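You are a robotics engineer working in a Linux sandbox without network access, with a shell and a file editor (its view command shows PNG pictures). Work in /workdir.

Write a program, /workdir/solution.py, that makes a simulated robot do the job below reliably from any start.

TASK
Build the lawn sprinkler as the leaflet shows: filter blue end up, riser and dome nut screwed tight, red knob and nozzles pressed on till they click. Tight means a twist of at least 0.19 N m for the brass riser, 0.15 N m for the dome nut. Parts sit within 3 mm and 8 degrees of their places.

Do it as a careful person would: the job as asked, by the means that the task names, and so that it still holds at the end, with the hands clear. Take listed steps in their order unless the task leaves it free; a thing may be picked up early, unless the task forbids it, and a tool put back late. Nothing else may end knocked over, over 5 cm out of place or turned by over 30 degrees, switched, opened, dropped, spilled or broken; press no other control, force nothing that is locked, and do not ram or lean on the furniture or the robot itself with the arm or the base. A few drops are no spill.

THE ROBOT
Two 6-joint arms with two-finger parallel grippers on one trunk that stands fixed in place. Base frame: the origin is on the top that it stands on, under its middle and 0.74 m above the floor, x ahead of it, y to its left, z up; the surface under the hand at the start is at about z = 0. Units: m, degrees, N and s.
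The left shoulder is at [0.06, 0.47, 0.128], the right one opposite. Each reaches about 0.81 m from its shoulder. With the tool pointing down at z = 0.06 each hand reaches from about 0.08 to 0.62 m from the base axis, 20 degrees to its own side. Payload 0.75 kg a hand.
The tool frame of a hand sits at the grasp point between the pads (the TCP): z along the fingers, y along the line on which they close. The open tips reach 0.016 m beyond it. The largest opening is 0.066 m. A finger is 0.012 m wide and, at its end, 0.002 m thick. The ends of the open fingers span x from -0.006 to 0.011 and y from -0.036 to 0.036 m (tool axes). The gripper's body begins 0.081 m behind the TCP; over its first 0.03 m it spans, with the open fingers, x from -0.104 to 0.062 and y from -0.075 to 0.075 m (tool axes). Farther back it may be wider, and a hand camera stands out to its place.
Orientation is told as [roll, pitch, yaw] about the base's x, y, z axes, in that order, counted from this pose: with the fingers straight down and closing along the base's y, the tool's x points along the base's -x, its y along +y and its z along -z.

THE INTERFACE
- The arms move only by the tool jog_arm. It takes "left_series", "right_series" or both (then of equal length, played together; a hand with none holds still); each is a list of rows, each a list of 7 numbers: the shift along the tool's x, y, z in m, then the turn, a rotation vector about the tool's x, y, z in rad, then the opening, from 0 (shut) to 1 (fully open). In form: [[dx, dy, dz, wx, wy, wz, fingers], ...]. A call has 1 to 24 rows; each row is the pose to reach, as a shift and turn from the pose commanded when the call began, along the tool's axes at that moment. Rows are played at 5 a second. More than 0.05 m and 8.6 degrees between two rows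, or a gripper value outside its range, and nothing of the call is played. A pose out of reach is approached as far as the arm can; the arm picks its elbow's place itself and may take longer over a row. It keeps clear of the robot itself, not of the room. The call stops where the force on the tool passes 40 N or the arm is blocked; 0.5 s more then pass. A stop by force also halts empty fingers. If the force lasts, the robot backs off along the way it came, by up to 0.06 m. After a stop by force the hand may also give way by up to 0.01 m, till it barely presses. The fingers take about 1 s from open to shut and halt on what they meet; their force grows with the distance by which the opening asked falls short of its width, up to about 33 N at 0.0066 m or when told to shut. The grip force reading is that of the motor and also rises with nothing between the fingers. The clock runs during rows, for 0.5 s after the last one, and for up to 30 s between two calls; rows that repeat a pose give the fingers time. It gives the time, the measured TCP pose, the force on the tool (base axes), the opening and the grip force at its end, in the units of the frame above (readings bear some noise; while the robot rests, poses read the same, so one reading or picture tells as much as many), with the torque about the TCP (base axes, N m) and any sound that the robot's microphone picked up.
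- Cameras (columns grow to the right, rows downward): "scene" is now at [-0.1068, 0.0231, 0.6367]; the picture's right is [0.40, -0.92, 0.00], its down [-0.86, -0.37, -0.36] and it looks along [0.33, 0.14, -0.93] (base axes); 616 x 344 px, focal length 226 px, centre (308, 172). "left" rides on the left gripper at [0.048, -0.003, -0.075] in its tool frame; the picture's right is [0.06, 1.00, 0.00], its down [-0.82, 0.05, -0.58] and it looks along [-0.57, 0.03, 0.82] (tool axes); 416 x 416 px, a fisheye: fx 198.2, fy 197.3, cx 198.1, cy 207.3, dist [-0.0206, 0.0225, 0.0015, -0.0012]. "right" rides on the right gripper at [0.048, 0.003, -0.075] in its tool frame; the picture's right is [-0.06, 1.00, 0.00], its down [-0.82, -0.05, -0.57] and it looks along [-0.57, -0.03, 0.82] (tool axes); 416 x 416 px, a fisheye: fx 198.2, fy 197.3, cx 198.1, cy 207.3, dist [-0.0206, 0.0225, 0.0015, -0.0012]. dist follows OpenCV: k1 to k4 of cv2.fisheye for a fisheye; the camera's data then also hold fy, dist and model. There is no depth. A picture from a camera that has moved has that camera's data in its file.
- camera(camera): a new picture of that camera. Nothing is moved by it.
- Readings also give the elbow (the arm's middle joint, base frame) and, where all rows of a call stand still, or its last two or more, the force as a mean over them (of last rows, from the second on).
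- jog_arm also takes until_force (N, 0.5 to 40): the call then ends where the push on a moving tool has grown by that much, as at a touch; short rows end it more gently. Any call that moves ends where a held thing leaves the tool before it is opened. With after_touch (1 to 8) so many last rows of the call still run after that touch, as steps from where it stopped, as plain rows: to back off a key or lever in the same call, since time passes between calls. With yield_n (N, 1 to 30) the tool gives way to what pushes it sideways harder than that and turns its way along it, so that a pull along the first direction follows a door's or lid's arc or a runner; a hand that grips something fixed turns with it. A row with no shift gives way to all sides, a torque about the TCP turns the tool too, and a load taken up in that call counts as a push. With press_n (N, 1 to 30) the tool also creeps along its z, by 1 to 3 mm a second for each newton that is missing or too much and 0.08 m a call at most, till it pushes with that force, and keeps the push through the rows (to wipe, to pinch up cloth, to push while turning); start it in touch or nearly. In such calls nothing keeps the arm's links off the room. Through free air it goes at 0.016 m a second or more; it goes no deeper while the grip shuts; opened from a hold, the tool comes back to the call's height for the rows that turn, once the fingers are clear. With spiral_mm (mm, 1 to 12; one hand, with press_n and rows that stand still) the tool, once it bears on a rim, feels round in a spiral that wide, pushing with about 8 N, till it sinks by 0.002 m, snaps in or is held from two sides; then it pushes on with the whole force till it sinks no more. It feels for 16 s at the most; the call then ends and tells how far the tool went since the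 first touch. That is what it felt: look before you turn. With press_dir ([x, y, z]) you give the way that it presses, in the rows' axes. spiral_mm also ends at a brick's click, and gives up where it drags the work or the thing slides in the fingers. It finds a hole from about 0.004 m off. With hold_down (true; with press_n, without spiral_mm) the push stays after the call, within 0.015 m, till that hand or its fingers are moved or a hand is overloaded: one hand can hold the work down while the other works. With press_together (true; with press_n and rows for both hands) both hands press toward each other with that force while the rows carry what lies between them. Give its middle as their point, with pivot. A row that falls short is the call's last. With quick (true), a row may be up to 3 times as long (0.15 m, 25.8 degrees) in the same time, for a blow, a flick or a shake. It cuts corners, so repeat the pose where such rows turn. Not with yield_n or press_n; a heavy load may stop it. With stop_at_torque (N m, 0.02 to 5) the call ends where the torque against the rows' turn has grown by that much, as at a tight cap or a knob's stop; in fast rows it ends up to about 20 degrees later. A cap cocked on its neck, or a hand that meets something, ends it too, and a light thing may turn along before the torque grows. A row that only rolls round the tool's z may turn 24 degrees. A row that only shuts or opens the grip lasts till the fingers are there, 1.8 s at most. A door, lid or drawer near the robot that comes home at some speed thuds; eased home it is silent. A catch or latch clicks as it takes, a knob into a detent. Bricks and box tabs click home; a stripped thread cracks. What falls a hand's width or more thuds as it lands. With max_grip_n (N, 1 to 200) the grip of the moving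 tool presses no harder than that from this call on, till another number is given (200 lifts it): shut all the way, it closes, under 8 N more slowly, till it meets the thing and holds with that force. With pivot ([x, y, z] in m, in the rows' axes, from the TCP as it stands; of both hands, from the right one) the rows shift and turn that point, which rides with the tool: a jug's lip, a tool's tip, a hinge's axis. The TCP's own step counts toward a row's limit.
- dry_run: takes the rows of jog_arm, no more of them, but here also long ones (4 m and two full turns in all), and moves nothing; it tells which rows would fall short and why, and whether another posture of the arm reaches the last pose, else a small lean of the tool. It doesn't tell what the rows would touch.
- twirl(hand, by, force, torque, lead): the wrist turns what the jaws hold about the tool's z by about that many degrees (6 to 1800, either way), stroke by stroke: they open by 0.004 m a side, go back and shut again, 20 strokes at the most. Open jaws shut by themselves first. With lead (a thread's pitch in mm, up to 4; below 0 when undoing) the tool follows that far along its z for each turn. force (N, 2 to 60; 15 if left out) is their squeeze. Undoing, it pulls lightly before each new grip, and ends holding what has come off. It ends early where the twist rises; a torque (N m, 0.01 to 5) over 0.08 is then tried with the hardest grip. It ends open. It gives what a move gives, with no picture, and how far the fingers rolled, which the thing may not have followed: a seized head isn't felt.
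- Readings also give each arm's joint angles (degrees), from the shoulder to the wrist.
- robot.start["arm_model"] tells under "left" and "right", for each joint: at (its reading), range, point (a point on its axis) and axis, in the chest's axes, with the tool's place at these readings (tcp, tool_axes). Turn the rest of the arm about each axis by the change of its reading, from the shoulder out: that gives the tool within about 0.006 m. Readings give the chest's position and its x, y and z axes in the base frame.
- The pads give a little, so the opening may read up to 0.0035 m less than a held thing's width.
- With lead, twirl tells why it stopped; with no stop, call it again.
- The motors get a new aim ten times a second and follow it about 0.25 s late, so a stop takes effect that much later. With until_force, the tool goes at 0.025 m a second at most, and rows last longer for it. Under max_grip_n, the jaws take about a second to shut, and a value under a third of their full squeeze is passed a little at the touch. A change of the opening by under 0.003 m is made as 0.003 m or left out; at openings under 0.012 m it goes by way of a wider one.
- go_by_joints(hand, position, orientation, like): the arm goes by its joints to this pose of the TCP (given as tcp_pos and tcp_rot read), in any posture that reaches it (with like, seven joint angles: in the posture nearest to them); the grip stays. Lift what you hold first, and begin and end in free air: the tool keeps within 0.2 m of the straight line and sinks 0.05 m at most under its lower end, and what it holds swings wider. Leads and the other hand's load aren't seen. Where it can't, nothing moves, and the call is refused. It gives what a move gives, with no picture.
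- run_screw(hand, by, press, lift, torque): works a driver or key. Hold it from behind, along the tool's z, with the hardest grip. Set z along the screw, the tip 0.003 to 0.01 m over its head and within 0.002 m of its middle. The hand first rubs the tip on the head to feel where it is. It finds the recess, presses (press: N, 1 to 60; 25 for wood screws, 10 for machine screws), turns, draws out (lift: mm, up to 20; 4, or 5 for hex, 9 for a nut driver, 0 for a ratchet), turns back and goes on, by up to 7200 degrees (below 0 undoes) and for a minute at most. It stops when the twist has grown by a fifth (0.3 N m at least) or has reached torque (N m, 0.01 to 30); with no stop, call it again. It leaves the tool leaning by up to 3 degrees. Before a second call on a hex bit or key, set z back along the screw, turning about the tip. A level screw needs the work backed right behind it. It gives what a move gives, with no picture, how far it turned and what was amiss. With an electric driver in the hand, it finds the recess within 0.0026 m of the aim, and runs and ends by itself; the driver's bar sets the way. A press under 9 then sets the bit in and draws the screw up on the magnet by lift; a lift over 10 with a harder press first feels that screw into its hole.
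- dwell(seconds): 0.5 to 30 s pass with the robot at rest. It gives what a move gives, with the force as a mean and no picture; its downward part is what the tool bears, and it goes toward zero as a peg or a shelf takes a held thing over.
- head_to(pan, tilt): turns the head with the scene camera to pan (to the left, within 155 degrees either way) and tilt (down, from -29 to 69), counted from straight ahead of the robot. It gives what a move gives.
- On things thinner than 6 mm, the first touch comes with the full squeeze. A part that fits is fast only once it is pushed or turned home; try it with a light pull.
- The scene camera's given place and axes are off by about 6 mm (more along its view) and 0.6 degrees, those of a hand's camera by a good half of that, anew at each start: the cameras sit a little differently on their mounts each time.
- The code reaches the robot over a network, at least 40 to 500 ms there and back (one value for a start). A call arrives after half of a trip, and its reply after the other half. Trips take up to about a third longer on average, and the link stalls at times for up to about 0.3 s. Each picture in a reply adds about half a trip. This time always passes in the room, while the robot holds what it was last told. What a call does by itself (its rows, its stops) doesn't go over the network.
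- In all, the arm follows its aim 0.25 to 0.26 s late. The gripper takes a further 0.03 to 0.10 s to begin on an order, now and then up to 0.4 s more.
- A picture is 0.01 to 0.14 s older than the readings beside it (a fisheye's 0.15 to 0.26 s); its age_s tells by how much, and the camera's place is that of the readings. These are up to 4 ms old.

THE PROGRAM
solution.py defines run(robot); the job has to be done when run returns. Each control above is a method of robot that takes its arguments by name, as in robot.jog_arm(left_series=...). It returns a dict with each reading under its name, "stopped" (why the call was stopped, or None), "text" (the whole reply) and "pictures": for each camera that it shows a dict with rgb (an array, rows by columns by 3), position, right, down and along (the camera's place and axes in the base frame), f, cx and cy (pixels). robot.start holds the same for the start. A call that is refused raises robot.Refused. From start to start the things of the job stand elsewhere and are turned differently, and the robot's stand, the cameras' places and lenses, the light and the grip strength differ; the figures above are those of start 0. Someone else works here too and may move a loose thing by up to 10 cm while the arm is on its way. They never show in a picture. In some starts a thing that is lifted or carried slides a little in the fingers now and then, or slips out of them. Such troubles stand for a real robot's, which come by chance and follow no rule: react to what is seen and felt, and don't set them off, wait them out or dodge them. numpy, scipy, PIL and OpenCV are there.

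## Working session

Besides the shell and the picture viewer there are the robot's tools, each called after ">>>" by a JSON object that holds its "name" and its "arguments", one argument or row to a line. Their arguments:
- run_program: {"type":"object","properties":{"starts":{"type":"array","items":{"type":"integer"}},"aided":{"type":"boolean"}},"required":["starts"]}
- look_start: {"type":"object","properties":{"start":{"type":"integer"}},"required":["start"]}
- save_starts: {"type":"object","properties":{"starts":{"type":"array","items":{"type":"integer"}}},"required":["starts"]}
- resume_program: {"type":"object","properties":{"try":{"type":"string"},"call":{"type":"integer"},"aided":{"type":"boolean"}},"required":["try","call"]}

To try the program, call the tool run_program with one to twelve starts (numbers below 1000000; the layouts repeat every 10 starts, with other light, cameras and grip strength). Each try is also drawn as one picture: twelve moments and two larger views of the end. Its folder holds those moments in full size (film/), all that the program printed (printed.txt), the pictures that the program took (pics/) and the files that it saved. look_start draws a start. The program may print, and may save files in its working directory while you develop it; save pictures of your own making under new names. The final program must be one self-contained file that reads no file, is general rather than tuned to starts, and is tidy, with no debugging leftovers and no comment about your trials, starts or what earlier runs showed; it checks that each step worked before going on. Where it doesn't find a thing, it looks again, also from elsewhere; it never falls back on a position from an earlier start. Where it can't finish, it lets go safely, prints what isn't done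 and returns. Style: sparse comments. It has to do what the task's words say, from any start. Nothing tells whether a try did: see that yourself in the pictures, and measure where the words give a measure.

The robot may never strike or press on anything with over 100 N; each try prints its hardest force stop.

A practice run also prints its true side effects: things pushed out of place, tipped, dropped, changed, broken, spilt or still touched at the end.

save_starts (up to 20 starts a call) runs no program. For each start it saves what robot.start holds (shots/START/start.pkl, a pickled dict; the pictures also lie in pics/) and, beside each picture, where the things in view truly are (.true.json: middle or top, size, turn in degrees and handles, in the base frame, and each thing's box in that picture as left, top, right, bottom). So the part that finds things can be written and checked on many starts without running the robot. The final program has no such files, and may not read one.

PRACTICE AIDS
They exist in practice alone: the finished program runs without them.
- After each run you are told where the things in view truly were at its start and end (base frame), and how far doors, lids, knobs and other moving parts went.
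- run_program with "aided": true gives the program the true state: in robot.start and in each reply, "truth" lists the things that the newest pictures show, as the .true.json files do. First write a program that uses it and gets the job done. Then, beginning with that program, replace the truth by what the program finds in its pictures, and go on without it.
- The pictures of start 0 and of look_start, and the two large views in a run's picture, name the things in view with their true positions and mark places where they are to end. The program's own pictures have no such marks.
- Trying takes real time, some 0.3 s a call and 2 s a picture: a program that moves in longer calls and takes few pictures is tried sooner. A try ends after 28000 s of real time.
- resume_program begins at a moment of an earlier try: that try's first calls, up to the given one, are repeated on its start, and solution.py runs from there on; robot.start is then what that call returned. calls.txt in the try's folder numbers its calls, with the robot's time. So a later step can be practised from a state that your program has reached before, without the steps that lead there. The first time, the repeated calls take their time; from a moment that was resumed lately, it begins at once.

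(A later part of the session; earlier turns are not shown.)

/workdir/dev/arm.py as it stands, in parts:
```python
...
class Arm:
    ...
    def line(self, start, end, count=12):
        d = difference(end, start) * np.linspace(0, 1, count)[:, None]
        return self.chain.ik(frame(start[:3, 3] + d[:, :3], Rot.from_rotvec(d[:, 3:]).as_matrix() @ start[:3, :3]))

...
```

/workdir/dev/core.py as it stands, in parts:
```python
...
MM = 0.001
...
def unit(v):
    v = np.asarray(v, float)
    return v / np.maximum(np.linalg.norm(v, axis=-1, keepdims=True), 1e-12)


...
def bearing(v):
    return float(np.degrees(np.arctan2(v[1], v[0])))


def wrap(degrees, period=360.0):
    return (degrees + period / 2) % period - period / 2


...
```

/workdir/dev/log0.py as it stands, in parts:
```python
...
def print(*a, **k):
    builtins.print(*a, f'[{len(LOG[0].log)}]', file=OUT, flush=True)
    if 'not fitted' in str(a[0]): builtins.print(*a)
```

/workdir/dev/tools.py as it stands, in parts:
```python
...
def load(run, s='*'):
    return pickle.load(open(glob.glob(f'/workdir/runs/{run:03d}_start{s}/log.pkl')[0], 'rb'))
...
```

```bash
cd /workdir/runs; for s in 10 13 17; do echo == $s; sed -E 's/\([0-9, .-]+\) ?//g; s/ +/ /g; s/\[ /[/g' 032_start$s/debug.txt | cut -c1-700; done
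```

```text
== 10
left [-0. 0.17 0.14 0.7 -1.38 -3.87] 1.04 [159.87 93.24] -90.9; right [0.02 0.25 0.16 -3.16 -0.81 0.19] 1.02 [169.13 89.67] -91.7; take foot l -17 0.9; take red knob r -17 0.9; gate [-0.3 -0.5]; left [0.5 0.1 0.3]; 6 [0.5 0. 0.3] 0; 12 [0.7 -0.1 0. ] 0; 18 [0.9 0.4 -1. ] 1; ; the red knob is in place [339]
take filter r -25 1.0; gate [-0.2 -0.3]; left [0.5 0.8 16.1]; felt [0.1 2.2 -3.7]; ; rise -1.3 0.9; the filter is in place [407]
no hand can fit the riser [408]
no hand can fit the riser [429]
no hand can fit the riser [452]
no hand can fit the riser [474]
no hand can fit the riser [496]
no hand can fit the riser [516]
no hand can fit the riser [539]
no hand can fit the riser [560]
no hand can fit the riser [583]
no hand can fit the riser [606]
the riser was not fitted; not fitted: riser, bush, rotor, bush, dome nut, nozzle, nozzle, nozzle [606]
== 13
left [0.01 0.17 -0.16 -0.35 1.32 1.93] 0.75 [474.44 65.7 ] 45.7; right [-0.01 0.17 -0.25 1.37 0.57 1.07] 0.62 [473.36 68.5 ] 46.5; take foot l 10 0.5; take red knob r -5 0.7; set [35. -0.] up; take red knob l 0 0.8; gate [0.1 -0.3]; left [0.4 -0.3 0.5]; 6 [0.2 -0.1 0.4] 0; 12 [0.4 -0. -0.2] 0; 18 [0.7 -0.1 -1.1] 1; ; the red knob is in place [374]
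take filter r -10 0.4; set [35. -0.] up; take filter l 0 0.6; gate [-0.4 0.3]; left [1. -1.4 24.1]; felt [2. -0.7 -3.7]; ; rise -0.6 0.84; the filter is in place [485]
take riser r -45 2.1; set [31. -0.] up; take riser l 0 0.6; gate [-0.6 0.1]; left [0.2 0.3 5.2]; r 289 3.7; r 299 1.7; r 299 0.9; -40:0.34; -41:0.35; -42:0.43; ; rise 0.6 0.64; the riser is in place [665]
take bush r 17 0.8; set [38. -4.] up; take bush l -10 1.1; gate [-0.7 0.1]; left [0.8 -1.1 52.9]; felt [0.3 -0.8 1.5]; ; rise -0.5 0.88; the bush is in place [783]
take rotor l 25 1.3; gate [0.2 0.6]; left [0.4 -0.5 18.4]; ; rise -1.0 0.77; the rotor is in place [869]
take bush r 25 0.9; set [35. -4.] up; take bush l -10 1.1; gate [0.6 -0.2]; left [0.2 -0.7 0.7]; ; rise 0.0 0.98; the bush is in place [993]
take dome nut r -5 0.9; set [35. -0.] up; take dome nut l 0 0.9; gate [0.5 0.6]; left [0. 0.7 6.2]; felt [-0.2 0.6 2.5]; r 259 0.6; r 299 -3.7; r 299 -3.0; r 299 -3.6; r 299 -3.8; r 299 -1.8; r 299 -1.4; 75:0.32; 74:0.27; 73:0.30; 72:0.30; 71:0.34; ; rise 0.0 0.79; the dome nut is in place [1249]
spin [9 9 9 9 8 7 2 7 7 7 8 8]; take nozzle l -90 0.6; set [27. 27.] ; take nozzle l -45 2.0; set [28. 28.] up; take nozzle l -5 0.6; gate [0. -0.5]; left [-0.5 -0.9 1.3]; 6 [-0.1 -1.2 1.2] 0; 12 [-2. 1. -0.6] 0; 18 [-3.6 3.7 -5.5] 1; ; the nozzle is in place [1390]
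spin [8 8 8 7 7 8 4 8 8 8 8 8]; take nozzle l 55 2.4; set [31. 21.] up; take nozzle l -17 0.8; gate [-0.4 0.1]; left [1. 0. 3.8]; 6 [0.8 0.1 3.4] 0; 12 [1.3 0.9 1.8] 0; 18 [1.5 0.9 -0.5] 0; 24 [1.9 1.8 -4.6] 1; ; the nozzle is in place [1509]
spin [9 9 8 7 7 7 2 7 7 8 9 10]; take nozzle l -110 2.2; the nozzle is not where it was [1515]
spin [9 9 8 7 7 7 2 7 7 8 9 10]; take nozzle l 90 1.6; set [16. 32.] ; take nozzle l 45 1.8; set [28. 28.] up; take nozzle l 0 0.6; gate [0.2 0. ]; left [0.7 0.4 5.1]; 6 [0.7 0.4 5. ] 0; 12 [0.1 0.3 4.2] 0; 18 [1.1 0.6 3.8] 0; 24 [1.7 0. 0.8] 0; 30 [2. 1.1 -3.7] 0; gate [-0.1 -0.4]; left [2.9 -0.4 7.5]; 6 [3.4 -0.3 7.3] 0; 12 [4. 0.1 6.5] 0; 18 [4.4 0.1 6. ] 0; 24 [-8.3 1.3 -28. ] 0; 30 [-24.7 4.4 -64.8] 0; the left arm cannot reach [1721]
set [31. 17.] up; spin [9 8 8 7 7 7 2 7 8 9 10 10]; take nozzle l -5 0.8; gate [0. 0.2]; left [0.6 -0.2 3.6]; 6 [-0.7 0.3 3.4] 0; 12 [-1. 0.9 2.8] 0; 18 [-0.3 0.6 2.2] 0; 24 [-0.2 0.7 1.7] 0; 30 [-0.5 1.5 1. ] 0; gate [-0.1 -0.1]; left [1.3 1.5 3.2]; 6 [1.1 1.8 2.8] 0; 12 [0.5 2.2 1.1] 0; 18 [0.5 2.4 -1.9] 0; 24 [-0. 2.9 -6.3] 1; ; the nozzle is in place [1856]
== 17
left [-0.01 0.02 -0.39 3.26 -0.98 1.22] 0.92 [279.24 -110.69] 22.8; right [-0.01 -0.09 0.38 1.34 0.97 -0.2 ] 0.72 [275.3 -100.83] 24.3; take red knob r 0 0.7; gate [-0.2 -0.2]; left [0.3 0.3 8.6]; 6 [0.1 0.2 8.3] 0; 12 [-0.7 -0.5 0.3] 0; 18 [-0.5 0.1 -0.9] 1; ; the red knob is in place [266]
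take filter r -5 0.5; gate [-0. -0.1]; left [-0.1 -0.2 0.1]; ; rise -1.3 0.88; the filter is in place [349]
take riser r 90 2.8; set [13. -21.] ; take riser r -45 2.1; set [14. -32.] up; take riser r 0 0.8; gate [-0.5 -0.5]; left [0.2 0.2 5.7]; r 124 4.6; r 299 3.4; r 304 2.2; r 299 2.0; -108:0.22; -105:0.21; -103:0.31; -102:0.27; -101:0.28; -100:0.32; -99:0.32; -98:0.36; -97:0.33; -97:0.38; ; rise 0.3 0.69; the riser is in place [581]
take bush r -5 0.6; gate [-0.5 -0.1]; left [0.4 0.6 0.2]; ; rise 0.2 0.59; the bush is in place [696]
take rotor l -25 1.2; gate [-0.5 -0.4]; left [0.2 0.5 35.9]; felt [0.3 -1.3 -0.7]; ; rise -0.3 0.8; the rotor is in place [766]
take bush r -10 0.7; gate [-0.5 0.1]; left [-0.3 0.6 0.9]; ; rise 0.3 0.86; the bush is in place [861]
take dome nut r 0 1.0; gate [-0. 0.3]; left [1. -0.1 4.8]; felt [0.9 0. 3.7]; r 94 3.2; r 299 2.3; r 299 0.5; r 299 -1.3; r 304 -3.0; r 299 -2.3; r 299 -0.8; 100:0.24; 101:0.31; 102:0.29; 103:0.30; 104:0.30; 105:0.29; 106:0.18; 108:0.20; 109:0.27; 110:0.25; 111:0.25; 112:0.22; 113:0.20; 115:0.21; 116:0.23; 117:0.24; 118:0.11; 121:0.26; 122:0.31; 123:0.31; 124:0.33; ; rise 0.4 0.9; the dome nut is in place [1062]
spin [8 8 8 8 8 8 3 7 7 8 8 8]; take nozzle l 90 0.6; set [16. 28.] ; take nozzle l 45 1.9; set [21. 3.] up; take nozzle r -10 1.3; gate [-0.3 -0.5]; left [0.8 1. 3.9]; 6 [0.8 1. 3.9] 0; 12 [0.7 1. 3.6] 0; 18 [0.9 1.3 2.8] 0; 24 [0.1 -1.5 -8.3] 0; 30 [-0.3 -1.6 -9.5] 0; gate [-0.3 -0.2]; left [1.3 1.7 4. ]; 6 [1.4 1.7 4.1] 0; 12 [1.5 2. 2.8] 0; 18 [0.3 2.1 0.7] 0; 24 [-0.5 2.1 -0.7] 0; 30 [-1.1 2. -1.1] 0; gate [-0.3 -0.6]; left [1.4 1.4 2.9]; 6 [1.5 1.4 3. ] 0; 12 [2.1 1.9 2.6] 0; 18 [1.9 1.9 1.2] 0; 24 [2.4 2.3 0.9] 0; 30 [2.3 2.3 0.7] 0; gate [-0.4 0.1]; left [0.1 0.4 3.4]; 6 [0.4 0.5 3.3] 0; 12 [0.1 0.4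 3.2] 0; 18 [-0.1 0.5 2.7] 0; 24 [-0.1 0.5 2.4] 0; 30 [0.2 0.7 1.9] 0; gate [0. -0.1];
set [21. -21.] up; spin [8 8 8 8 8 8 3 7 7 7 8 8]; take nozzle r -5 0.8; gate [-0.1 0.3]; left [1. 1.1 3.9]; 6 [1.3 1.2 3.8] 0; 12 [1.3 1.3 3.5] 0; 18 [4. -2. -2.4] 0; 24 [3.7 -11.1 -28.2] 0; 30 [-5.6 -15.4 -54.4] 0; the right arm cannot reach [1452]
there is no place for the nozzle [1461]
there is no place for the nozzle [1470]
there is no place for the nozzle [1479]
set [17. -21.] up; the right arm was held up: out of reach [1492]
there is no place for the nozzle [1506]
there is no place for the nozzle [1517]
there is no place for the nozzle [1528]
set [17. -28.] up; spin [8 8 8 8 8 8 4 8 8 8 8 8]; take nozzle r -17 1.2; gate [-0.2 -0.2]; left [0.7 2.3 4.3]; 6 [1. 2.7 4.2] 0; 12 [0.9 2.8 3.9] 0; 18 [0.4 3. 2.9] 0; 24 [-0.4 0.6 -5.3] 0; 30 [-1.2 -0.8 -10.3] 0; gate [0.1 -0.2]; left [-1.3 1.1 5.6]; 6 [-1.5 0.8 5.1] 0; 12 [-1.8 0.4 3.8] 0; 18 [-2.2 0.2 3.4] 0; 24 [-2.5 -0. 2.9] 0; 30 [-2.4 0.3 2.3] 0; gate [-0.5 -0.1]; left [-1.7 2. 5.4]; 6 [-2.2 2.3 4.7] 0; 12 [-2.1 2.8 3.7] 0; 18 [-2. 2.7 3.1] 0; 24 [-2.6 2.3 2.5] 0; 30 [-2.5 2.5 2.1] 0; gate [0.4 0.3]; left [0.8 1.2 4.7]; 6 [0.7 1.1 4.3] 0; 12 [0.7 1. 3.6] 0; 18 [0.5 0.8 2.8] 0; 24 [0.3 0.8 2.1] 0; 30 [0.6 1.1 1.7] 0; gate [-0.4 -0.4]; left [0.1 1.1 4.7]; 6 [0. 1.1 4.2] 0; 12 [0. 1.1 3
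the nozzle was not fitted; not fitted: nozzle, nozzle, nozzle [1794]
set [14. -21.] up; 
```

```bash
cd /workdir/dev; export PYTHONPATH=$PYTHONPATH:.; cat > nz.py <<'E'
from tools import *
import sys
def T(r):
    t = r.get('truth') or []; return t if isinstance(t, list) else t['things']
for s in sys.argv[2:]:
    L = load(int(sys.argv[1]), s); print('==', s); last = {}; line = []
    for i, (n, kw, r) in enumerate(L):
        if n == 'note' and kw['tag'] == 'mark' and kw.get('kind') == 'nozzle' and line: print(*line); line = []
        if n != 'jog_arm': continue
        for t in T(r): last[t['name']] = t
        rows = kw.get('left_series') or kw.get('right_series'); hand = 'left' if 'left_series' in kw else 'right'
        tcp = np.array(r[hand + '_tcp_pos'])
        nz = [t for t in T(r) if 'nozzle' in t['name'] and np.linalg.norm(np.array(t['centre']) - tcp) < 0.03 and 0.1 < t['centre'][2] < 0.1425]
        if not nz or len(rows) != 4 or r[hand + '_finger_gap'] > 0.02: continue
        t, ro, nut = nz[0], last['sprinkler rotor'], last['dome nut']
        d = (np.array(t['centre']) - nut['centre']) * 1000
        if not line: line.append(i)
        F = np.array(r[hand + '_wrist_force']); e = unit(d * [1, 1, 0])
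        line.append(f"|r{np.hypot(*d[:2]):.0f} t{np.radians(wrap(bearing(d) - ro['yaw'] - 60 + 30, 60) - 30) * 68 if 0 else np.radians(wrap(bearing(d) - ro['yaw'], 60)) * 68:.0f} z{t['centre'][2] * 1000:.0f} {t['tilt']}/{ro['tilt']}/{last['sprinkler foot']['tilt']} F{F[2]:.0f},{-F @ e:.0f}" + '*' * ('heard' in r['text']))
    print(*line)
E
python3 nz.py 32 11 13 17 | cut -c1-190
```

```text
== 11
1274 |r69 t34 z137 3/4/0 F11,1 |r69 t34 z136 3/4/0 F13,0 |r69 t35 z132 3/4/0 F17,0* |r69 t35 z133 3/4/0 F6,1
1420 |r69 t34 z141 1/3/0 F4,-6 |r69 t33 z141 1/4/0 F8,-5 |r69 t34 z141 1/4/0 F11,-1 |r69 t33 z140 2/4/0 F18,-5 |r69 t32 z140 8/4/0 F22,-4
1477 |r67 t-31 z141 3/4/0 F8,-2 |r67 t-29 z141 2/4/0 F9,0 |r67 t-30 z140 3/4/0 F17,-6 |r59 t14 z112 45/0/0 F2,-0
1591 |r67 t30 z141 1/3/0 F5,-4 |r67 t31 z141 1/3/0 F3,2 |r67 t31 z141 1/4/0 F13,-3 |r67 t31 z140 1/4/0 F16,-0 |r68 t30 z140 6/4/0 F25,-5 |r67 t30 z141 6/3/0 F1,-4
1650 |r66 t31 z141 3/3/0 F3,-3 |r66 t30 z141 3/4/0 F7,-2 |r66 t30 z140 3/4/0 F15,-7 |r65 t31 z140 4/4/0 F20,-6 |r65 t31 z140 5/4/0 F22,-3
1686 |r67 t-33 z141 1/3/0 F5,-7 |r67 t-34 z141 1/4/0 F10,-7 |r67 t-34 z141 1/4/0 F13,-5 |r66 t-33 z140 8/4/0 F18,-3 |r63 t-29 z135 46/4/0 F23,-5 |r63 t-28 z139 47/2/0 F2,-7
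1796 |r66 t-28 z142 2/3/0 F2,1 |r65 t-29 z141 1/3/0 F6,-3 |r64 t-27 z140 3/4/0 F13,-5 |r59 t-18 z128 41/4/0 F9,-1
1834 |r66 t-25 z140 11/3/0 F8,-4 |r65 t-27 z140 12/4/0 F12,-4 |r66 t-25 z140 13/4/0 F17,-2 |r65 t-24 z139 19/4/0 F21,2 |r61 t-20 z132 37/4/0 F23,1 |r61 t-20 z134 37/3/0 F2,-4
1903 |r66 t-33 z142 33/4/0 F11,1 |r66 t-33 z142 34/4/0 F16,3 |r65 t-34 z141 35/4/0 F25,1 |r65 t-33 z141 36/4/0 F26,3
1943 |r78 t31 z138 17/4/0 F20,0 |r79 t32 z137 24/4/0 F28,3 |r81 t33 z140 23/1/0 F-2,2
1976 |r70 t32 z141 4/3/0 F5,-1 |r70 t32 z141 4/4/0 F12,1 |r69 t33 z140 4/4/0 F18,-0 |r71 t33 z140 7/4/0 F21,-1 |r71 t32 z139 7/4/0 F28,-1 |r71 t33 z141 7/3/0 F3,2
2073 |r68 t-32 z141 1/3/0 F5,-2 |r68 t-32 z141 1/4/0 F12,-1 |r68 t-32 z141 1/4/0 F14,-0 |r68 t-32 z140 3/4/0 F20,-1 |r69 t-31 z140 5/4/0 F25,-0 |r68 t-31 z141 5/3/0 F1,-0
2132 |r68 t30 z141 1/3/0 F10,-0 |r68 t30 z141 2/4/0 F14,0 |r68 t29 z140 4/4/0 F19,0 |r65 t24 z136 34/4/0 F18,1 |r65 t23 z135 37/4/0 F32,-1 |r65 t23 z136 37/3/0 F5,-0
2239 |r68 t30 z141 2/3/0 F2,-0 |r68 t30 z141 2/3/0 F10,-3 |r69 t29 z141 2/4/0 F14,-3 |r68 t29 z141 2/4/0 F18,-2 |r68 t29 z140 3/4/0 F25,-4 |r67 t29 z141 3/3/0 F1,-1
2277 |r68 t35 z139 3/3/0 F6,-6 |r68 t35 z138 3/4/0 F9,-4 |r69 t35 z133 2/4/0 F8,-3* |r68 t35 z134 2/3/0 F2,-2
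2410 |r68 t-32 z141 1/3/0 F8,-3 |r68 t-32 z141 1/4/0 F13,-3 |r68 t-31 z141 2/4/0 F16,-2 |r68 t-30 z140 3/4/0 F22,-3 |r67 t-31 z140 3/4/0 F25,-4 |r67 t-31 z141 4/3/0 F3,-1
2467 |r68 t-35 z139 3/3/0 F8,-3 |r68 t-35 z137 4/4/0 F13,-4 |r68 t-35 z133 3/4/0 F15,-4* |r68 t-34 z134 4/3/0 F6,-2
== 13
1384 |r70 t-36 z139 1/3/0 F5,-1 |r69 t-35 z138 1/3/0 F6,-1 |r69 t-35 z133 1/3/0 F11,-0* |r69 t35 z134 1/3/0 F2,0
1502 |r68 t35 z140 2/3/0 F3,-2 |r68 t36 z139 2/3/0 F5,3 |r68 t36 z137 2/3/0 F12,-2 |r68 t35 z133 1/4/0 F15,0* |r68 t-35 z135 2/2/0 F-2,4
1672 |r68 t34 z142 1/3/0 F4,1 |r69 t34 z141 1/3/0 F9,-2 |r68 t34 z141 1/4/0 F17,1 |r68 t32 z139 16/4/0 F19,1 |r69 t29 z136 41/4/0 F22,1 |r69 t28 z137 42/3/0 F3,1
1709 |r68 t-34 z142 19/4/0 F15,-4 |r68 t-35 z142 19/4/0 F20,-2 |r72 t22 z110 51/0/0 F2,0
1813 |r67 t-28 z141 0/3/0 F0,0 |r68 t-29 z141 0/4/0 F5,0 |r67 t-29 z140 0/4/0 F15,1 |r67 t-29 z140 1/4/0 F19,0 |r68 t-28 z140 3/4/0 F23,1 |r67 t-28 z141 3/3/0 F1,1
1849 |r69 t-35 z141 2/3/0 F1,0 |r69 t-35 z139 1/3/0 F5,1 |r69 t-35 z136 1/4/0 F12,0 |r69 t-35 z132 1/4/0 F17,-0* |r69 t-35 z134 1/3/0 F2,-0
== 17
1196 |r68 t33 z141 2/3/0 F8,-0 |r68 t34 z141 2/4/0 F12,-1 |r68 t34 z141 2/4/0 F19,-2 |r65 t33 z137 24/4/0 F15,-1 |r65 t34 z136 23/4/0 F32,-3 |r64 t33 z138 23/3/0 F5,1
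1234 |r67 t-32 z141 3/3/0 F8,2 |r67 t-31 z140 4/4/0 F15,-1 |r68 t-31 z140 9/4/0 F19,-1 |r68 t-31 z139 9/4/0 F26,2 |r68 t-31 z139 9/4/0 F32,2 |r68 t-31 z140 9/3/0 F6,1
1274 |r66 t-31 z141 4/3/0 F7,2 |r67 t-31 z140 4/4/0 F13,-0 |r68 t-32 z140 5/4/0 F17,2 |r68 t-30 z139 6/4/0 F25,0 |r68 t-30 z139 6/4/0 F27,2 |r68 t-30 z140 6/4/0 F6,1
1314 |r69 t-35 z141 2/4/0 F9,-3 |r69 t-35 z141 2/4/0 F11,-0 |r69 t-35 z140 2/4/0 F16,-0 |r69 t-35 z140 2/4/0 F22,-0 |r69 t-35 z140 2/4/0 F29,-2 |r69 t-35 z141 2/3/0 F3,0
1352 |r68 t35 z142 2/3/0 F3,1 |r68 t-35 z141 2/3/0 F10,-1 |r68 t-35 z141 2/4/0 F14,-2 |r68 t-35 z140 2/4/0 F22,-2 |r68 t-35 z140 1/4/0 F28,-4 |r68 t-35 z141 2/3/0 F4,0
1439 |r67 t29 z141 2/3/0 F6,-2 |r67 t29 z141 2/3/0 F10,-2 |r63 t25 z137 31/4/0 F11,1 |r56 t9 z112 46/0/0 F1,2
1621 |r69 t32 z141 1/3/0 F9,-0 |r69 t32 z141 1/4/0 F14,-1 |r70 t32 z140 4/4/0 F19,-2 |r69 t33 z140 4/4/0 F19,-2 |r70 t32 z139 5/4/0 F30,-1 |r71 t31 z141 5/3/0 F5,-0
1672 |r69 t-35 z142 1/3/0 F6,-1 |r69 t-35 z141 2/4/0 F14,-1 |r69 t-34 z140 2/4/0 F20,-2 |r69 t-35 z140 2/4/0 F27,-3 |r69 t-35 z139 2/4/0 F34,-3 |r70 t-36 z141 2/3/0 F7,0
1710 |r69 t-35 z142 1/3/0 F6,-2 |r70 t36 z141 1/4/0 F14,-2 |r69 t-35 z140 1/4/0 F20,-2 |r69 t-35 z140 1/4/0 F28,-2 |r69 t-35 z139 2/4/0 F34,-2 |r69 t35 z141 2/3/0 F5,-0
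1748 |r69 t-33 z142 1/3/0 F7,-0 |r69 t-33 z141 1/4/0 F13,-2 |r69 t-31 z141 1/4/0 F20,-0 |r69 t-31 z140 2/4/0 F27,0 |r69 t-31 z139 3/4/0 F34,-2 |r69 t-32 z141 3/3/0 F6,2
1786 |r67 t33 z142 2/3/0 F7,-1 |r67 t33 z141 2/4/0 F14,-2 |r68 t33 z140 2/4/0 F20,-1 |r68 t33 z140 2/4/0 F27,-2 |r68 t32 z140 2/5/0 F36,-2 |r68 t33 z142 2/3/0 F4,1
```

```bash
cd /workdir/dev; export PYTHONPATH=$PYTHONPATH:.; cat > /tmp/v.py <<'E'
from tools import *
import sys
def T(r):
    t = r.get('truth') or []; return t if isinstance(t, list) else t['things']
for s, idx in ((17, (1234, 1274, 1314, 1439)), (11, (1420, 1591, 2073, 2277)), (13, (1813,))):
    L = load(32, s)
    for end in idx:
        j = max(i for i in range(end) if L[i][0] == 'note' and L[i][1]['tag'] == 'mark'); kw = L[j][1]; last = {}; out = []
        for i in range(j - 12, end + 1):
            n, k, r = L[i]
            if n != 'jog_arm': continue
            for t in T(r): last[t['name']] = t
            hand = 'left' if 'left_series' in k else 'right'; tcp = np.array(r[hand + '_tcp_pos'])
            nz = [t for t in T(r) if 'nozzle' in t['name'] and np.linalg.norm(np.array(t['centre']) - tcp) < 0.03]
            if not nz or i < j or nz[0]['centre'][2] > 0.151: continue
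            d = (np.array(nz[0]['centre']) - last['dome nut']['centre']) * 1000; ro = last['sprinkler rotor']
            out.append(f"z{nz[0]['centre'][2] * 1000:.0f} r{np.hypot(*d[:2]):.0f} b{bearing(d):.0f} y{bearing(d) + wrap(ro['yaw'] + 30 - bearing(d), 60):.0f}/{ro['tilt']}")
        print(s, end, f"q{kw['quality']:.2f} n{kw['count']}", ((kw['pose'] - kw['was'])[:3, 3] / MM).round(1), ' | '.join(out))
E
python3 /tmp/v.py
```

```text
17 1234 q1.00 n39 [ 0.4 -0.6 -0.1] z151 r66 b119 y119/0 | z150 r66 b119 y119/0 | z149 r67 b120 y119/0 | z147 r67 b120 y119/0 | z145 r67 b118 y115/0 | z142 r67 b118 y116/2 | z141 r67 b118 y115/3 | z141 r67 b118 y115/3 | z141 r67 b118 y115/3
17 1274 q0.98 n46 [-0.6 -0.3  0.2] z151 r67 b114 y115/0 | z151 r67 b114 y115/0 | z148 r67 b115 y115/0 | z146 r67 b114 y115/0 | z144 r68 b114 y110/1 | z141 r67 b114 y110/3 | z141 r66 b113 y110/3 | z141 r67 b113 y109/4 | z141 r66 b113 y109/3
17 1314 q0.99 n47 [ 0.4 -0.6 -0.6] z151 r69 b109 y108/0 | z151 r69 b109 y108/0 | z149 r69 b109 y108/0 | z148 r69 b109 y108/0 | z145 r68 b109 y108/1 | z142 r69 b109 y108/3 | z141 r69 b109 y108/3 | z141 r69 b109 y108/4 | z141 r69 b109 y108/4
17 1439 q1.00 n38 [ 0.2 -0.5 -0.4] z151 r67 b108 y108/0 | z149 r67 b108 y108/0 | z149 r67 b108 y108/0 | z148 r67 b108 y108/0 | z146 r67 b108 y108/0 | z142 r67 b108 y114/2 | z142 r67 b108 y114/3 | z142 r67 b107 y113/3 | z141 r67 b107 y113/3
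11 1420 q0.98 n39 [-0.8  0.3 -0.9] z151 r67 b-47 y-48/0 | z147 r67 b-47 y-48/0 | z147 r67 b-47 y-48/0 | z147 r68 b-47 y-48/0 | z147 r68 b-47 y-48/0 | z147 r68 b-47 y-48/0 | z147 r68 b-47 y-48/0 | z146 r69 b-47 y-48/0 | z143 r69 b-47 y-45/1 | z142 r69 b-47 y-45/3 | z141 r69 b-47 y-45/3 | z141 r69 b-47 y-45/3
11 1591 q0.99 n38 [-1.7  0.3 -0.8] z151 r67 b-75 y-75/0 | z151 r67 b-75 y-75/0 | z149 r67 b-75 y-75/0 | z147 r67 b-75 y-75/0 | z145 r67 b-75 y-75/0 | z141 r67 b-75 y-71/3 | z141 r67 b-75 y-71/3 | z141 r67 b-75 y-71/3 | z141 r67 b-75 y-71/3
11 2073 q0.96 n31 [-1.   0.7 -1. ] z151 r67 b-145 y-144/0 | z150 r67 b-145 y-144/0 | z149 r67 b-145 y-144/0 | z148 r67 b-145 y-144/0 | z147 r67 b-145 y-144/0 | z145 r67 b-145 y-147/0 | z142 r67 b-145 y-147/3 | z141 r68 b-144 y-146/3 | z141 r68 b-144 y-147/3
11 2277 q0.99 n38 [-1.   1.2 -1.8] z150 r67 b-100 y-100/0 | z150 r67 b-100 y-100/0 | z147 r66 b-100 y-100/0 | z145 r67 b-100 y-100/1 | z142 r68 b-101 y-101/3 | z140 r68 b-101 y-101/3 | z139 r68 b-101 y-101/3 | z139 r68 b-102 y-101/3
13 1813 q0.94 n38 [ 0.  -1.  -0.6] z151 r67 b62 y62/0 | z151 r67 b62 y62/0 | z151 r67 b62 y62/0 | z149 r67 b62 y62/0 | z145 r67 b62 y55/0 | z143 r67 b62 y56/2 | z142 r67 b62 y55/3 | z141 r67 b62 y55/3 | z141 r67 b62 y56/3
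```

```bash
cd /workdir/runs; for s in 11 18; do echo == $s; sed -E 's/\([0-9, .-]+\) ?//g; s/ +/ /g; s/\[ /[/g; s/(gate|[0-9]+) \[[^]]*\]( [01])?; //g' 032_start$s/debug.txt | cut -c1-330; done; cd ../dev; export PYTHONPATH=$PYTHONPATH:.;  python3 notes.py 32 18 events | grep -v "torque grew\|sank" | cut -c1-110 | head -12; python3 notes.py 32 14 spot | grep filter | head -8
```

```text
== 11
left [-0. -0.04 -0.3 0.82 0.39 1.76] 1.2 [361.04 106.97] 133.8; right [-0. 0.16 0.34 1.25 0.03 2.21] 1.08 [355.73 111.82] 134.0; take red knob r 0 0.7; set [31. -0.] up; take red knob l -5 0.9; left [0.1 -0.2 0.3]; ; the red knob is in place [313]
take filter r -25 0.8; left [0.4 0.5 27.1]; felt [-0.5 2.5 -2.1]; ; rise -0.6 0.87; the filter is in place [366]
no grip on the riser was found [367]
take riser l 110 2.0; set [39. 24.] ; take riser l -45 1.9; set [38. 24.] up; take riser l 0 0.4; left [0.1 -0.4 22. ]; felt [0.3 -0.5 4.4]; r 234 3.3; r 299 1.4; r 299 0.4; -94:0.40; ; rise -0.2 0.7; the riser is in place [570]
take bush l -10 1.5; left [-0.5 -0.2 2. ]; ; rise 0.3 0.59; the bush is in place [682]
take rotor l 0 0.4; left [0.2 -0.2 0.3]; ; rise -0.3 0.83; the rotor is in place [781]
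take bush r -17 1.1; set [31. -0.] up; take bush l 5 1.1; left [0.2 0.3 0.2]; ; rise 0.1 0.97; the bush is in place [915]
take dome nut r -5 0.9; set [28. 3.] up; take dome nut l 0 1.0; left [-0.6 0.7 8.2]; felt [-0.6 0.1 8. ]; r 174 6.7; r 299 4.6; r 304 3.3; r 299 3.5; r 299 2.8; r 299 0.3; r 299 -0.8; -29:0.35; ; rise 0.4 0.86; the dome nut is in place [1142]
spin [8 8 8 8 7 7 3 7 7 7 8 8]; take nozzle l 90 0.7; set [45. 23.] ; take nozzle l -45 2.0; set [45. 24.] up; take nozzle l -5 0.6; left [-0.9 -2.1 0.4]; ; the nozzle is in place [1280]
spin [8 8 8 7 7 7 2 7 7 8 8 8]; take nozzle l 110 0.9; set [45. 30.] ; take nozzle l -45 1.9; set [45. 31.] up; take nozzle l -5 0.6; left [1. -1.1 5.3]; left [0.1 -1.1 5.1]; the left arm cannot reach [1490]
set [45. 31.] up; spin [8 8 8 7 7 7 3 7 7 8 8 8]; take nozzle l -5 0.6; left [0.2 0. 4.7]; left [-0.1 -0.1 4.6]; left [0.2 -0.2 5.3]; the left arm cannot reach [1699]
set [45. 31.] up; spin [8 8 8 7 7 7 3 7 7 8 8 8]; take nozzle l -5 0.6; left [0.1 -0.4 4.7]; left [0.1 0.4 4.1]; left [0.4 -0.6 8.2]; left [1.6 -1.1 5.8]; left [1.3 -0.9 5.7]; the nozzle does not go on [1984]
set [45. 24.] up; spin [8 8 8 8 7 7 3 7 7 8 8 8]; take nozzle l 0 0.6; left [0.4 -1.4 5. ]; left [0.6 -0.7 3. ]; the left arm cannot reach [2145]
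set [38. 24.] up; spin [8 8 8 7 7 7 3 7 7 8 8 8]; take nozzle l 0 0.6; left [0.2 -0.2 5. ]; left [-1.3 -1.5 3.9]; ; the nozzle is in place [2283]
spin [9 8 8 7 7 7 2 7 7 8 8 8]; take nozzle r -70 1.1; set [28. -12.] ; take nozzle l 55 2.0; set [42. 24.] up; take nozzle l 0 0.6; left [0.7 -0.7 5.2]; left [2.4 0.5 3.1]; ; the nozzle is in place [2473]
== 18
left [-0.01 -0.13 -0.11 1.32 1.29 -0.01] 0.79 [289.12 131.11] -103.0; right [-0.01 0.04 -0.4 0.76 -3.43 -4.53] 1.04 [306.31 137.09] -103.0; take red knob r 45 2.9; set [28. -4.] up; take red knob l -5 1.0; left [0.1 -0.2 0.3]; ; the red knob is in place [349]
take filter r -35 2.0; set [28. -4.] up; take filter l -5 0.7; left [-0.8 0.6 -0.3]; ; rise -1.6 0.85; the filter is in place [475]
take riser r -90 0.5; set [28. -36.] ; take riser r 55 1.4; set [28. -4.] up; take riser l 0 0.8; left [0.1 0.1 12.1]; felt [0.2 1.6 4.9]; r 299 3.0; r 299 2.7; r 299 1.4; -28:0.38; ; rise -0.5 0.66; the riser is in place [685]
take bush r -17 1.2; set [28. -4.] up; take bush l -5 1.2; left [0.6 -0.7 1.6]; ; rise 0.6 0.78; the bush is in place [852]
take rotor l -35 1.7; set [14. 28.] up; take rotor l -5 0.7; left [-0. -0.4 -0.3]; ; rise -0.6 0.82; the rotor is in place [995]
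take bush r -25 1.4; set [28. -4.] up; take bush l -10 1.2; left [0. -0.3 1.4]; ; rise 0.4 1.01; the bush is in place [1116]
take dome nut r -5 0.8; set [28. -4.] up; take dome nut l 0 1.1; left [0.6 0.6 6.5]; felt [0.6 0.7 5.1]; r 199 3.3; r 299 2.1; r 299 -1.9; r 299 -0.5; r 299 -1.4; r 299 -2.4; r 299 -2.3; 2:0.16; 0:0.20; -1:0.29; -2:0.28; -3:0.28; -4:0.26; -5:0.28; -6:0.27; -7:0.31; -7:0.33; ; rise -0.2 0.83; the dome nut is in place [1347]
spin [9 9 8 7 7 7 2 7 7 8 8 9]; take nozzle l 90 0.6; set [27. 27.] ; take nozzle l -45 2.0; set [28. 28.] up; take nozzle l 0 0.6; left [1. -1.5 3.6]; left [1.1 -1.7 2. ]; left [0.5 -1.3 3.2]; left [2. -1.5 6.6]; left [1.1 -1.1 4.8]; the nozzle does not go on [1637]
set [28. 28.] up; spin [9 9 8 8 7 7 2 7 7 8 8 9]; take nozzle l 0 0.6; left [2.2 0.1 -0.7]; ; the nozzle is in place [1732]
spin [8 8 8 8 8 7 3 7 7 7 8 8]; take nozzle l 90 0.7; set [23. 31.] ; take nozzle l 45 1.9; set [28. 28.] up; take nozzle l -5 0.6; left [-1.5 -2.1 -1.4]; ; the nozzle is in place [1882]
spin [8 8 8 7 7 7 3 7 8 8 8 8]; take nozzle l 130 2.4; set [28. -10.] ; take nozzle r 55 2.0; the nozzle is not where it was [1932]
spin [8 8 8 7 7 7 3 7 8 8 8 8]; take nozzle l -45 2.6; set [24. 28.] up; take nozzle l -5 0.6; left [0.2 -0.2 3.4]; left [1.7 -1. 15.2]; left [1.4 -0.2 7.1]; left [0.5 -0.2 8.2]; left [0.5 0. 9.2]; the nozzle does not go on [2239]
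set [24. 31.] up; the left arm was held up: stopped in row 2 (left hand): the force on the tool passed its limit at 53 N (the readings are from after the stop); the commanded pose is now the measured one [2259]
set [28. 28.] up; the left arm was held up: stopped in row 2 (left hand): the force on the tool passed its limit at 43 N (the readings are from after the stop); the commanded pose is now the measured one [2277]
set [24. 28.] up; the left arm was held up: stopped in row 2 (left hand): the force on the tool passed its limit at 46 N (the readings are from after the stop); the commanded pose is now the measured one [2298]
set [28. 28.] up; the left arm was held up: stopped in row 2 (left hand): the force on the tool passed its limit at 40 N (the readings are from after the stop); the commanded pose is now the measured one [2315]
set [24. 28.] up; the left arm was held up: stopped in row 2 (left hand): the force on the tool passed its limit at 42 N (the readings are from after the stop); the commanded pose is now the measured one [2330]
set [28. 28.] up; spin [9 9 8 8 7 7 2 7 7 8 8 9]; take nozzle l 90 1.3; set [20. 23.] ; take nozzle l -45 3.2; the fingers met something beside the nozzle [2428]
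spin [9 8 8 8 7 7 3 7 8 8 8 9]; take nozzle l 90 1.5; set [17. 23.] ; the left arm cannot reach [2488]
spin [9 8 8 7 7 7 3 7 8 8 9 9]; take nozzle l -90 1.3; set [24. 30.] ; take nozzle l -35 3.4; the fingers met something beside the nozzle [2572]
the nozzle was not fitted; not fitted: nozzle [2572]
2257 jog_arm stopped in row 2 (left hand): the force on the tool passed its limit at 53 N (the readings are fr
2275 jog_arm stopped in row 2 (left hand): the force on the tool passed its limit at 43 N (the readings are fr
2296 jog_arm stopped in row 2 (left hand): the force on the tool passed its limit at 46 N (the readings are fr
2313 jog_arm stopped in row 2 (left hand): the force on the tool passed its limit at 40 N (the readings are fr
2328 jog_arm stopped in row 2 (left hand): the force on the tool passed its limit at 42 N (the readings are fr
184 spot filter 0.99 q0.33 [256.81 168.     6.52] [ 0.84 -0.54  0.  ]
185 spot filter 0.89 q0.30 [283.11 163.44  -0.11] [-0.  0.  1.]
186 spot filter 0.99 q0.39 [309.3  134.74   6.38] [-0.9   0.43 -0.  ]
187 spot filter 0.89 q0.29 [283.22 163.39  -0.12] [-0.  0.  1.]
188 spot filter 0.56 q0.33 [256.69 167.98   6.49] [ 0.84 -0.54  0.  ]
204 spot filter 0.99 q0.34 [294.89 176.17   6.46] [-0.41 -0.91  0.  ]
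205 spot filter 0.90 q0.28 [281.4  164.34  -0.14] [-0.  0.  1.]
206 spot filter 0.99 q0.34 [307.39 131.18   6.34] [-0.84  0.54 -0.  ]
```

```bash
cd /workdir/dev; ls; wc -l core.py kin.py parts.py sight.py arm.py room.py gauge.py scout.py hands.py job.py main.py log0.py; cat mk.sh; cat main.py; cat log0.py
```

```text
arm.py
arm0.py
base0.py
core.py
e1.py
e10.py
e11.py
e12.py
e2.py
e3.py
e4.py
e5.py
e6.py
e7.py
e8.py
e9.py
ed.py
gauge.py
hands.py
hands_old.py
job.py
job_old.py
kin.py
lagv.py
layouts.pkl
log0.py
main.py
mk.sh
notes.py
nz.py
ov.py
parts.py
plan.py
pv.py
resume.py
room.py
scout.py
sight.py
span.py
state.py
tools.py
tr.py
   347 core.py
    81 kin.py
   184 parts.py
   155 sight.py
   216 arm.py
   169 room.py
   120 gauge.py
   180 scout.py
   221 hands.py
   303 job.py
    18 main.py
    55 log0.py
  2049 total
#!/bin/bash
cd /workdir/dev; cat core.py kin.py parts.py sight.py arm.py room.py gauge.py scout.py hands.py job.py "$@" log0.py > ../solution.py; cd ..; python3 -c "import solution"; date


def main(robot):
    link = Link(robot)
    room = Room([Arm(link, hand) for hand in ('left', 'right')])
    scout, job, done = Scout(link, room), None, 0
    try:
        scout.survey()
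        snapshot(robot, room, 'surveyed')
        job = Job(link, room, scout)
        for step in STEPS:
            job.do(step)
            snapshot(robot, room, f'step{done}')
            done += 1
    except (Trouble, Lost) as failure:
        print(f'{failure}; not fitted:', ', '.join(step.kind.name for step in STEPS[done:]))
    if job:
        job.leave()
import pickle, time
class Log:
    def __init__(s, robot):
        s._r = robot; s.start = robot.start; s.Refused = robot.Refused; s.log = [('start', {}, robot.start)]; s.calls = 0
    def __getattr__(s, n):
        f = getattr(s._r, n)
        def g(**kw):
            s.calls += 1
            r = f(**kw); s.log.append((n, kw, r)); return r
        return g
    def note(s, **kw): s.log.append(('note', kw, {}))
    def save(s): pickle.dump(s.log, open('log.pkl', 'wb'))
def snapshot(robot, room, name, **more):
    robot.note(tag='state', name=name, call=robot.calls, leaflet=room.leaflet, more=more,
               arms=[dict(shoulder=a.chain.shoulder, offset=a.offset, mount=a.mount, aim=a.aim, slack=a.slack, opening=a.opening) for a in room.arms],
               things=[dict(vars(t), kind=t.kind.name, base=None if t.base is None else room.things.index(t.base)) for t in room.things])
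def run(robot):
    np.set_printoptions(precision=2, suppress=True, linewidth=180)
    robot = Log(robot); LOG.append(robot)
    try: main(robot)
    finally: robot.save()
def unplain(v):
    if isinstance(v, tuple): return np.array(v[1])
    if isinstance(v, dict): return {k: unplain(x) for k, x in v.items()}
    if isinstance(v, list): return [unplain(x) for x in v]
    return v
def restore(robot):
    st = unplain(STATE); link = Link(robot); arms = []
    robot.calls = st['call']
    kinds = {k.name: k for k in (FOOT, KNOB, FILTER, RISER, BUSH, ROTOR, NUT, NOZZLE, BOARD)}
    for hand, d in zip(('left', 'right'), st['arms']):
        link.reading = dict(robot.start, pictures={hand: dict(rgb=np.full((8, 8, 3), 99), position=[0, 0, 0], right=X, down=Y, along=Z, f=1, cx=1, cy=1)})
        a = Arm(link, hand); a.chain = Chain(d['shoulder'], a.stated.sense)
        for k in ('offset', 'mount', 'aim', 'slack', 'opening'): setattr(a, k, d[k])
        arms.append(a)
    room = Room(arms); room.leaflet = st['leaflet']
    for d in st['things']:
        t = Thing(kinds[d['kind']], d['pose']); vars(t).update({k: v for k, v in d.items() if k != 'kind'}); room.things.append(t)
    for t in room.things: t.base = None if t.base is None else room.things[t.base]
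    return link, room, Scout(link, room), st['more']
def truth(robot, name):
    T = next(r['truth'] for n, kw, r in robot.log[::-1] if r.get('truth'))
    return [(t['centre'], t['yaw'], t['tilt']) for t in (T if isinstance(T, list) else T['things']) if name in t['name']]
def show(arm, *names):
    r = arm.link.reading
    if not r.get('truth'): return
    T = r['truth'] if isinstance(r['truth'], list) else r['truth']['things']
    debug(*[(*(np.array(t['centre']) * 1000).round().astype(int).tolist(), int(t['yaw']), t['tilt']) for n in names for t in T if n in t['name'] and (t['centre'][2] > 0.02)])
import builtins
OUT = open('debug.txt', 'w') if __name__ != 'solution' else None
LOG = []
def debug(*a): builtins.print(*a, end='; ', file=OUT, flush=True)
def print(*a, **k):
    builtins.print(*a, f'[{len(LOG[0].log)}]', file=OUT, flush=True)
    if 'not fitted' in str(a[0]): builtins.print(*a)
```

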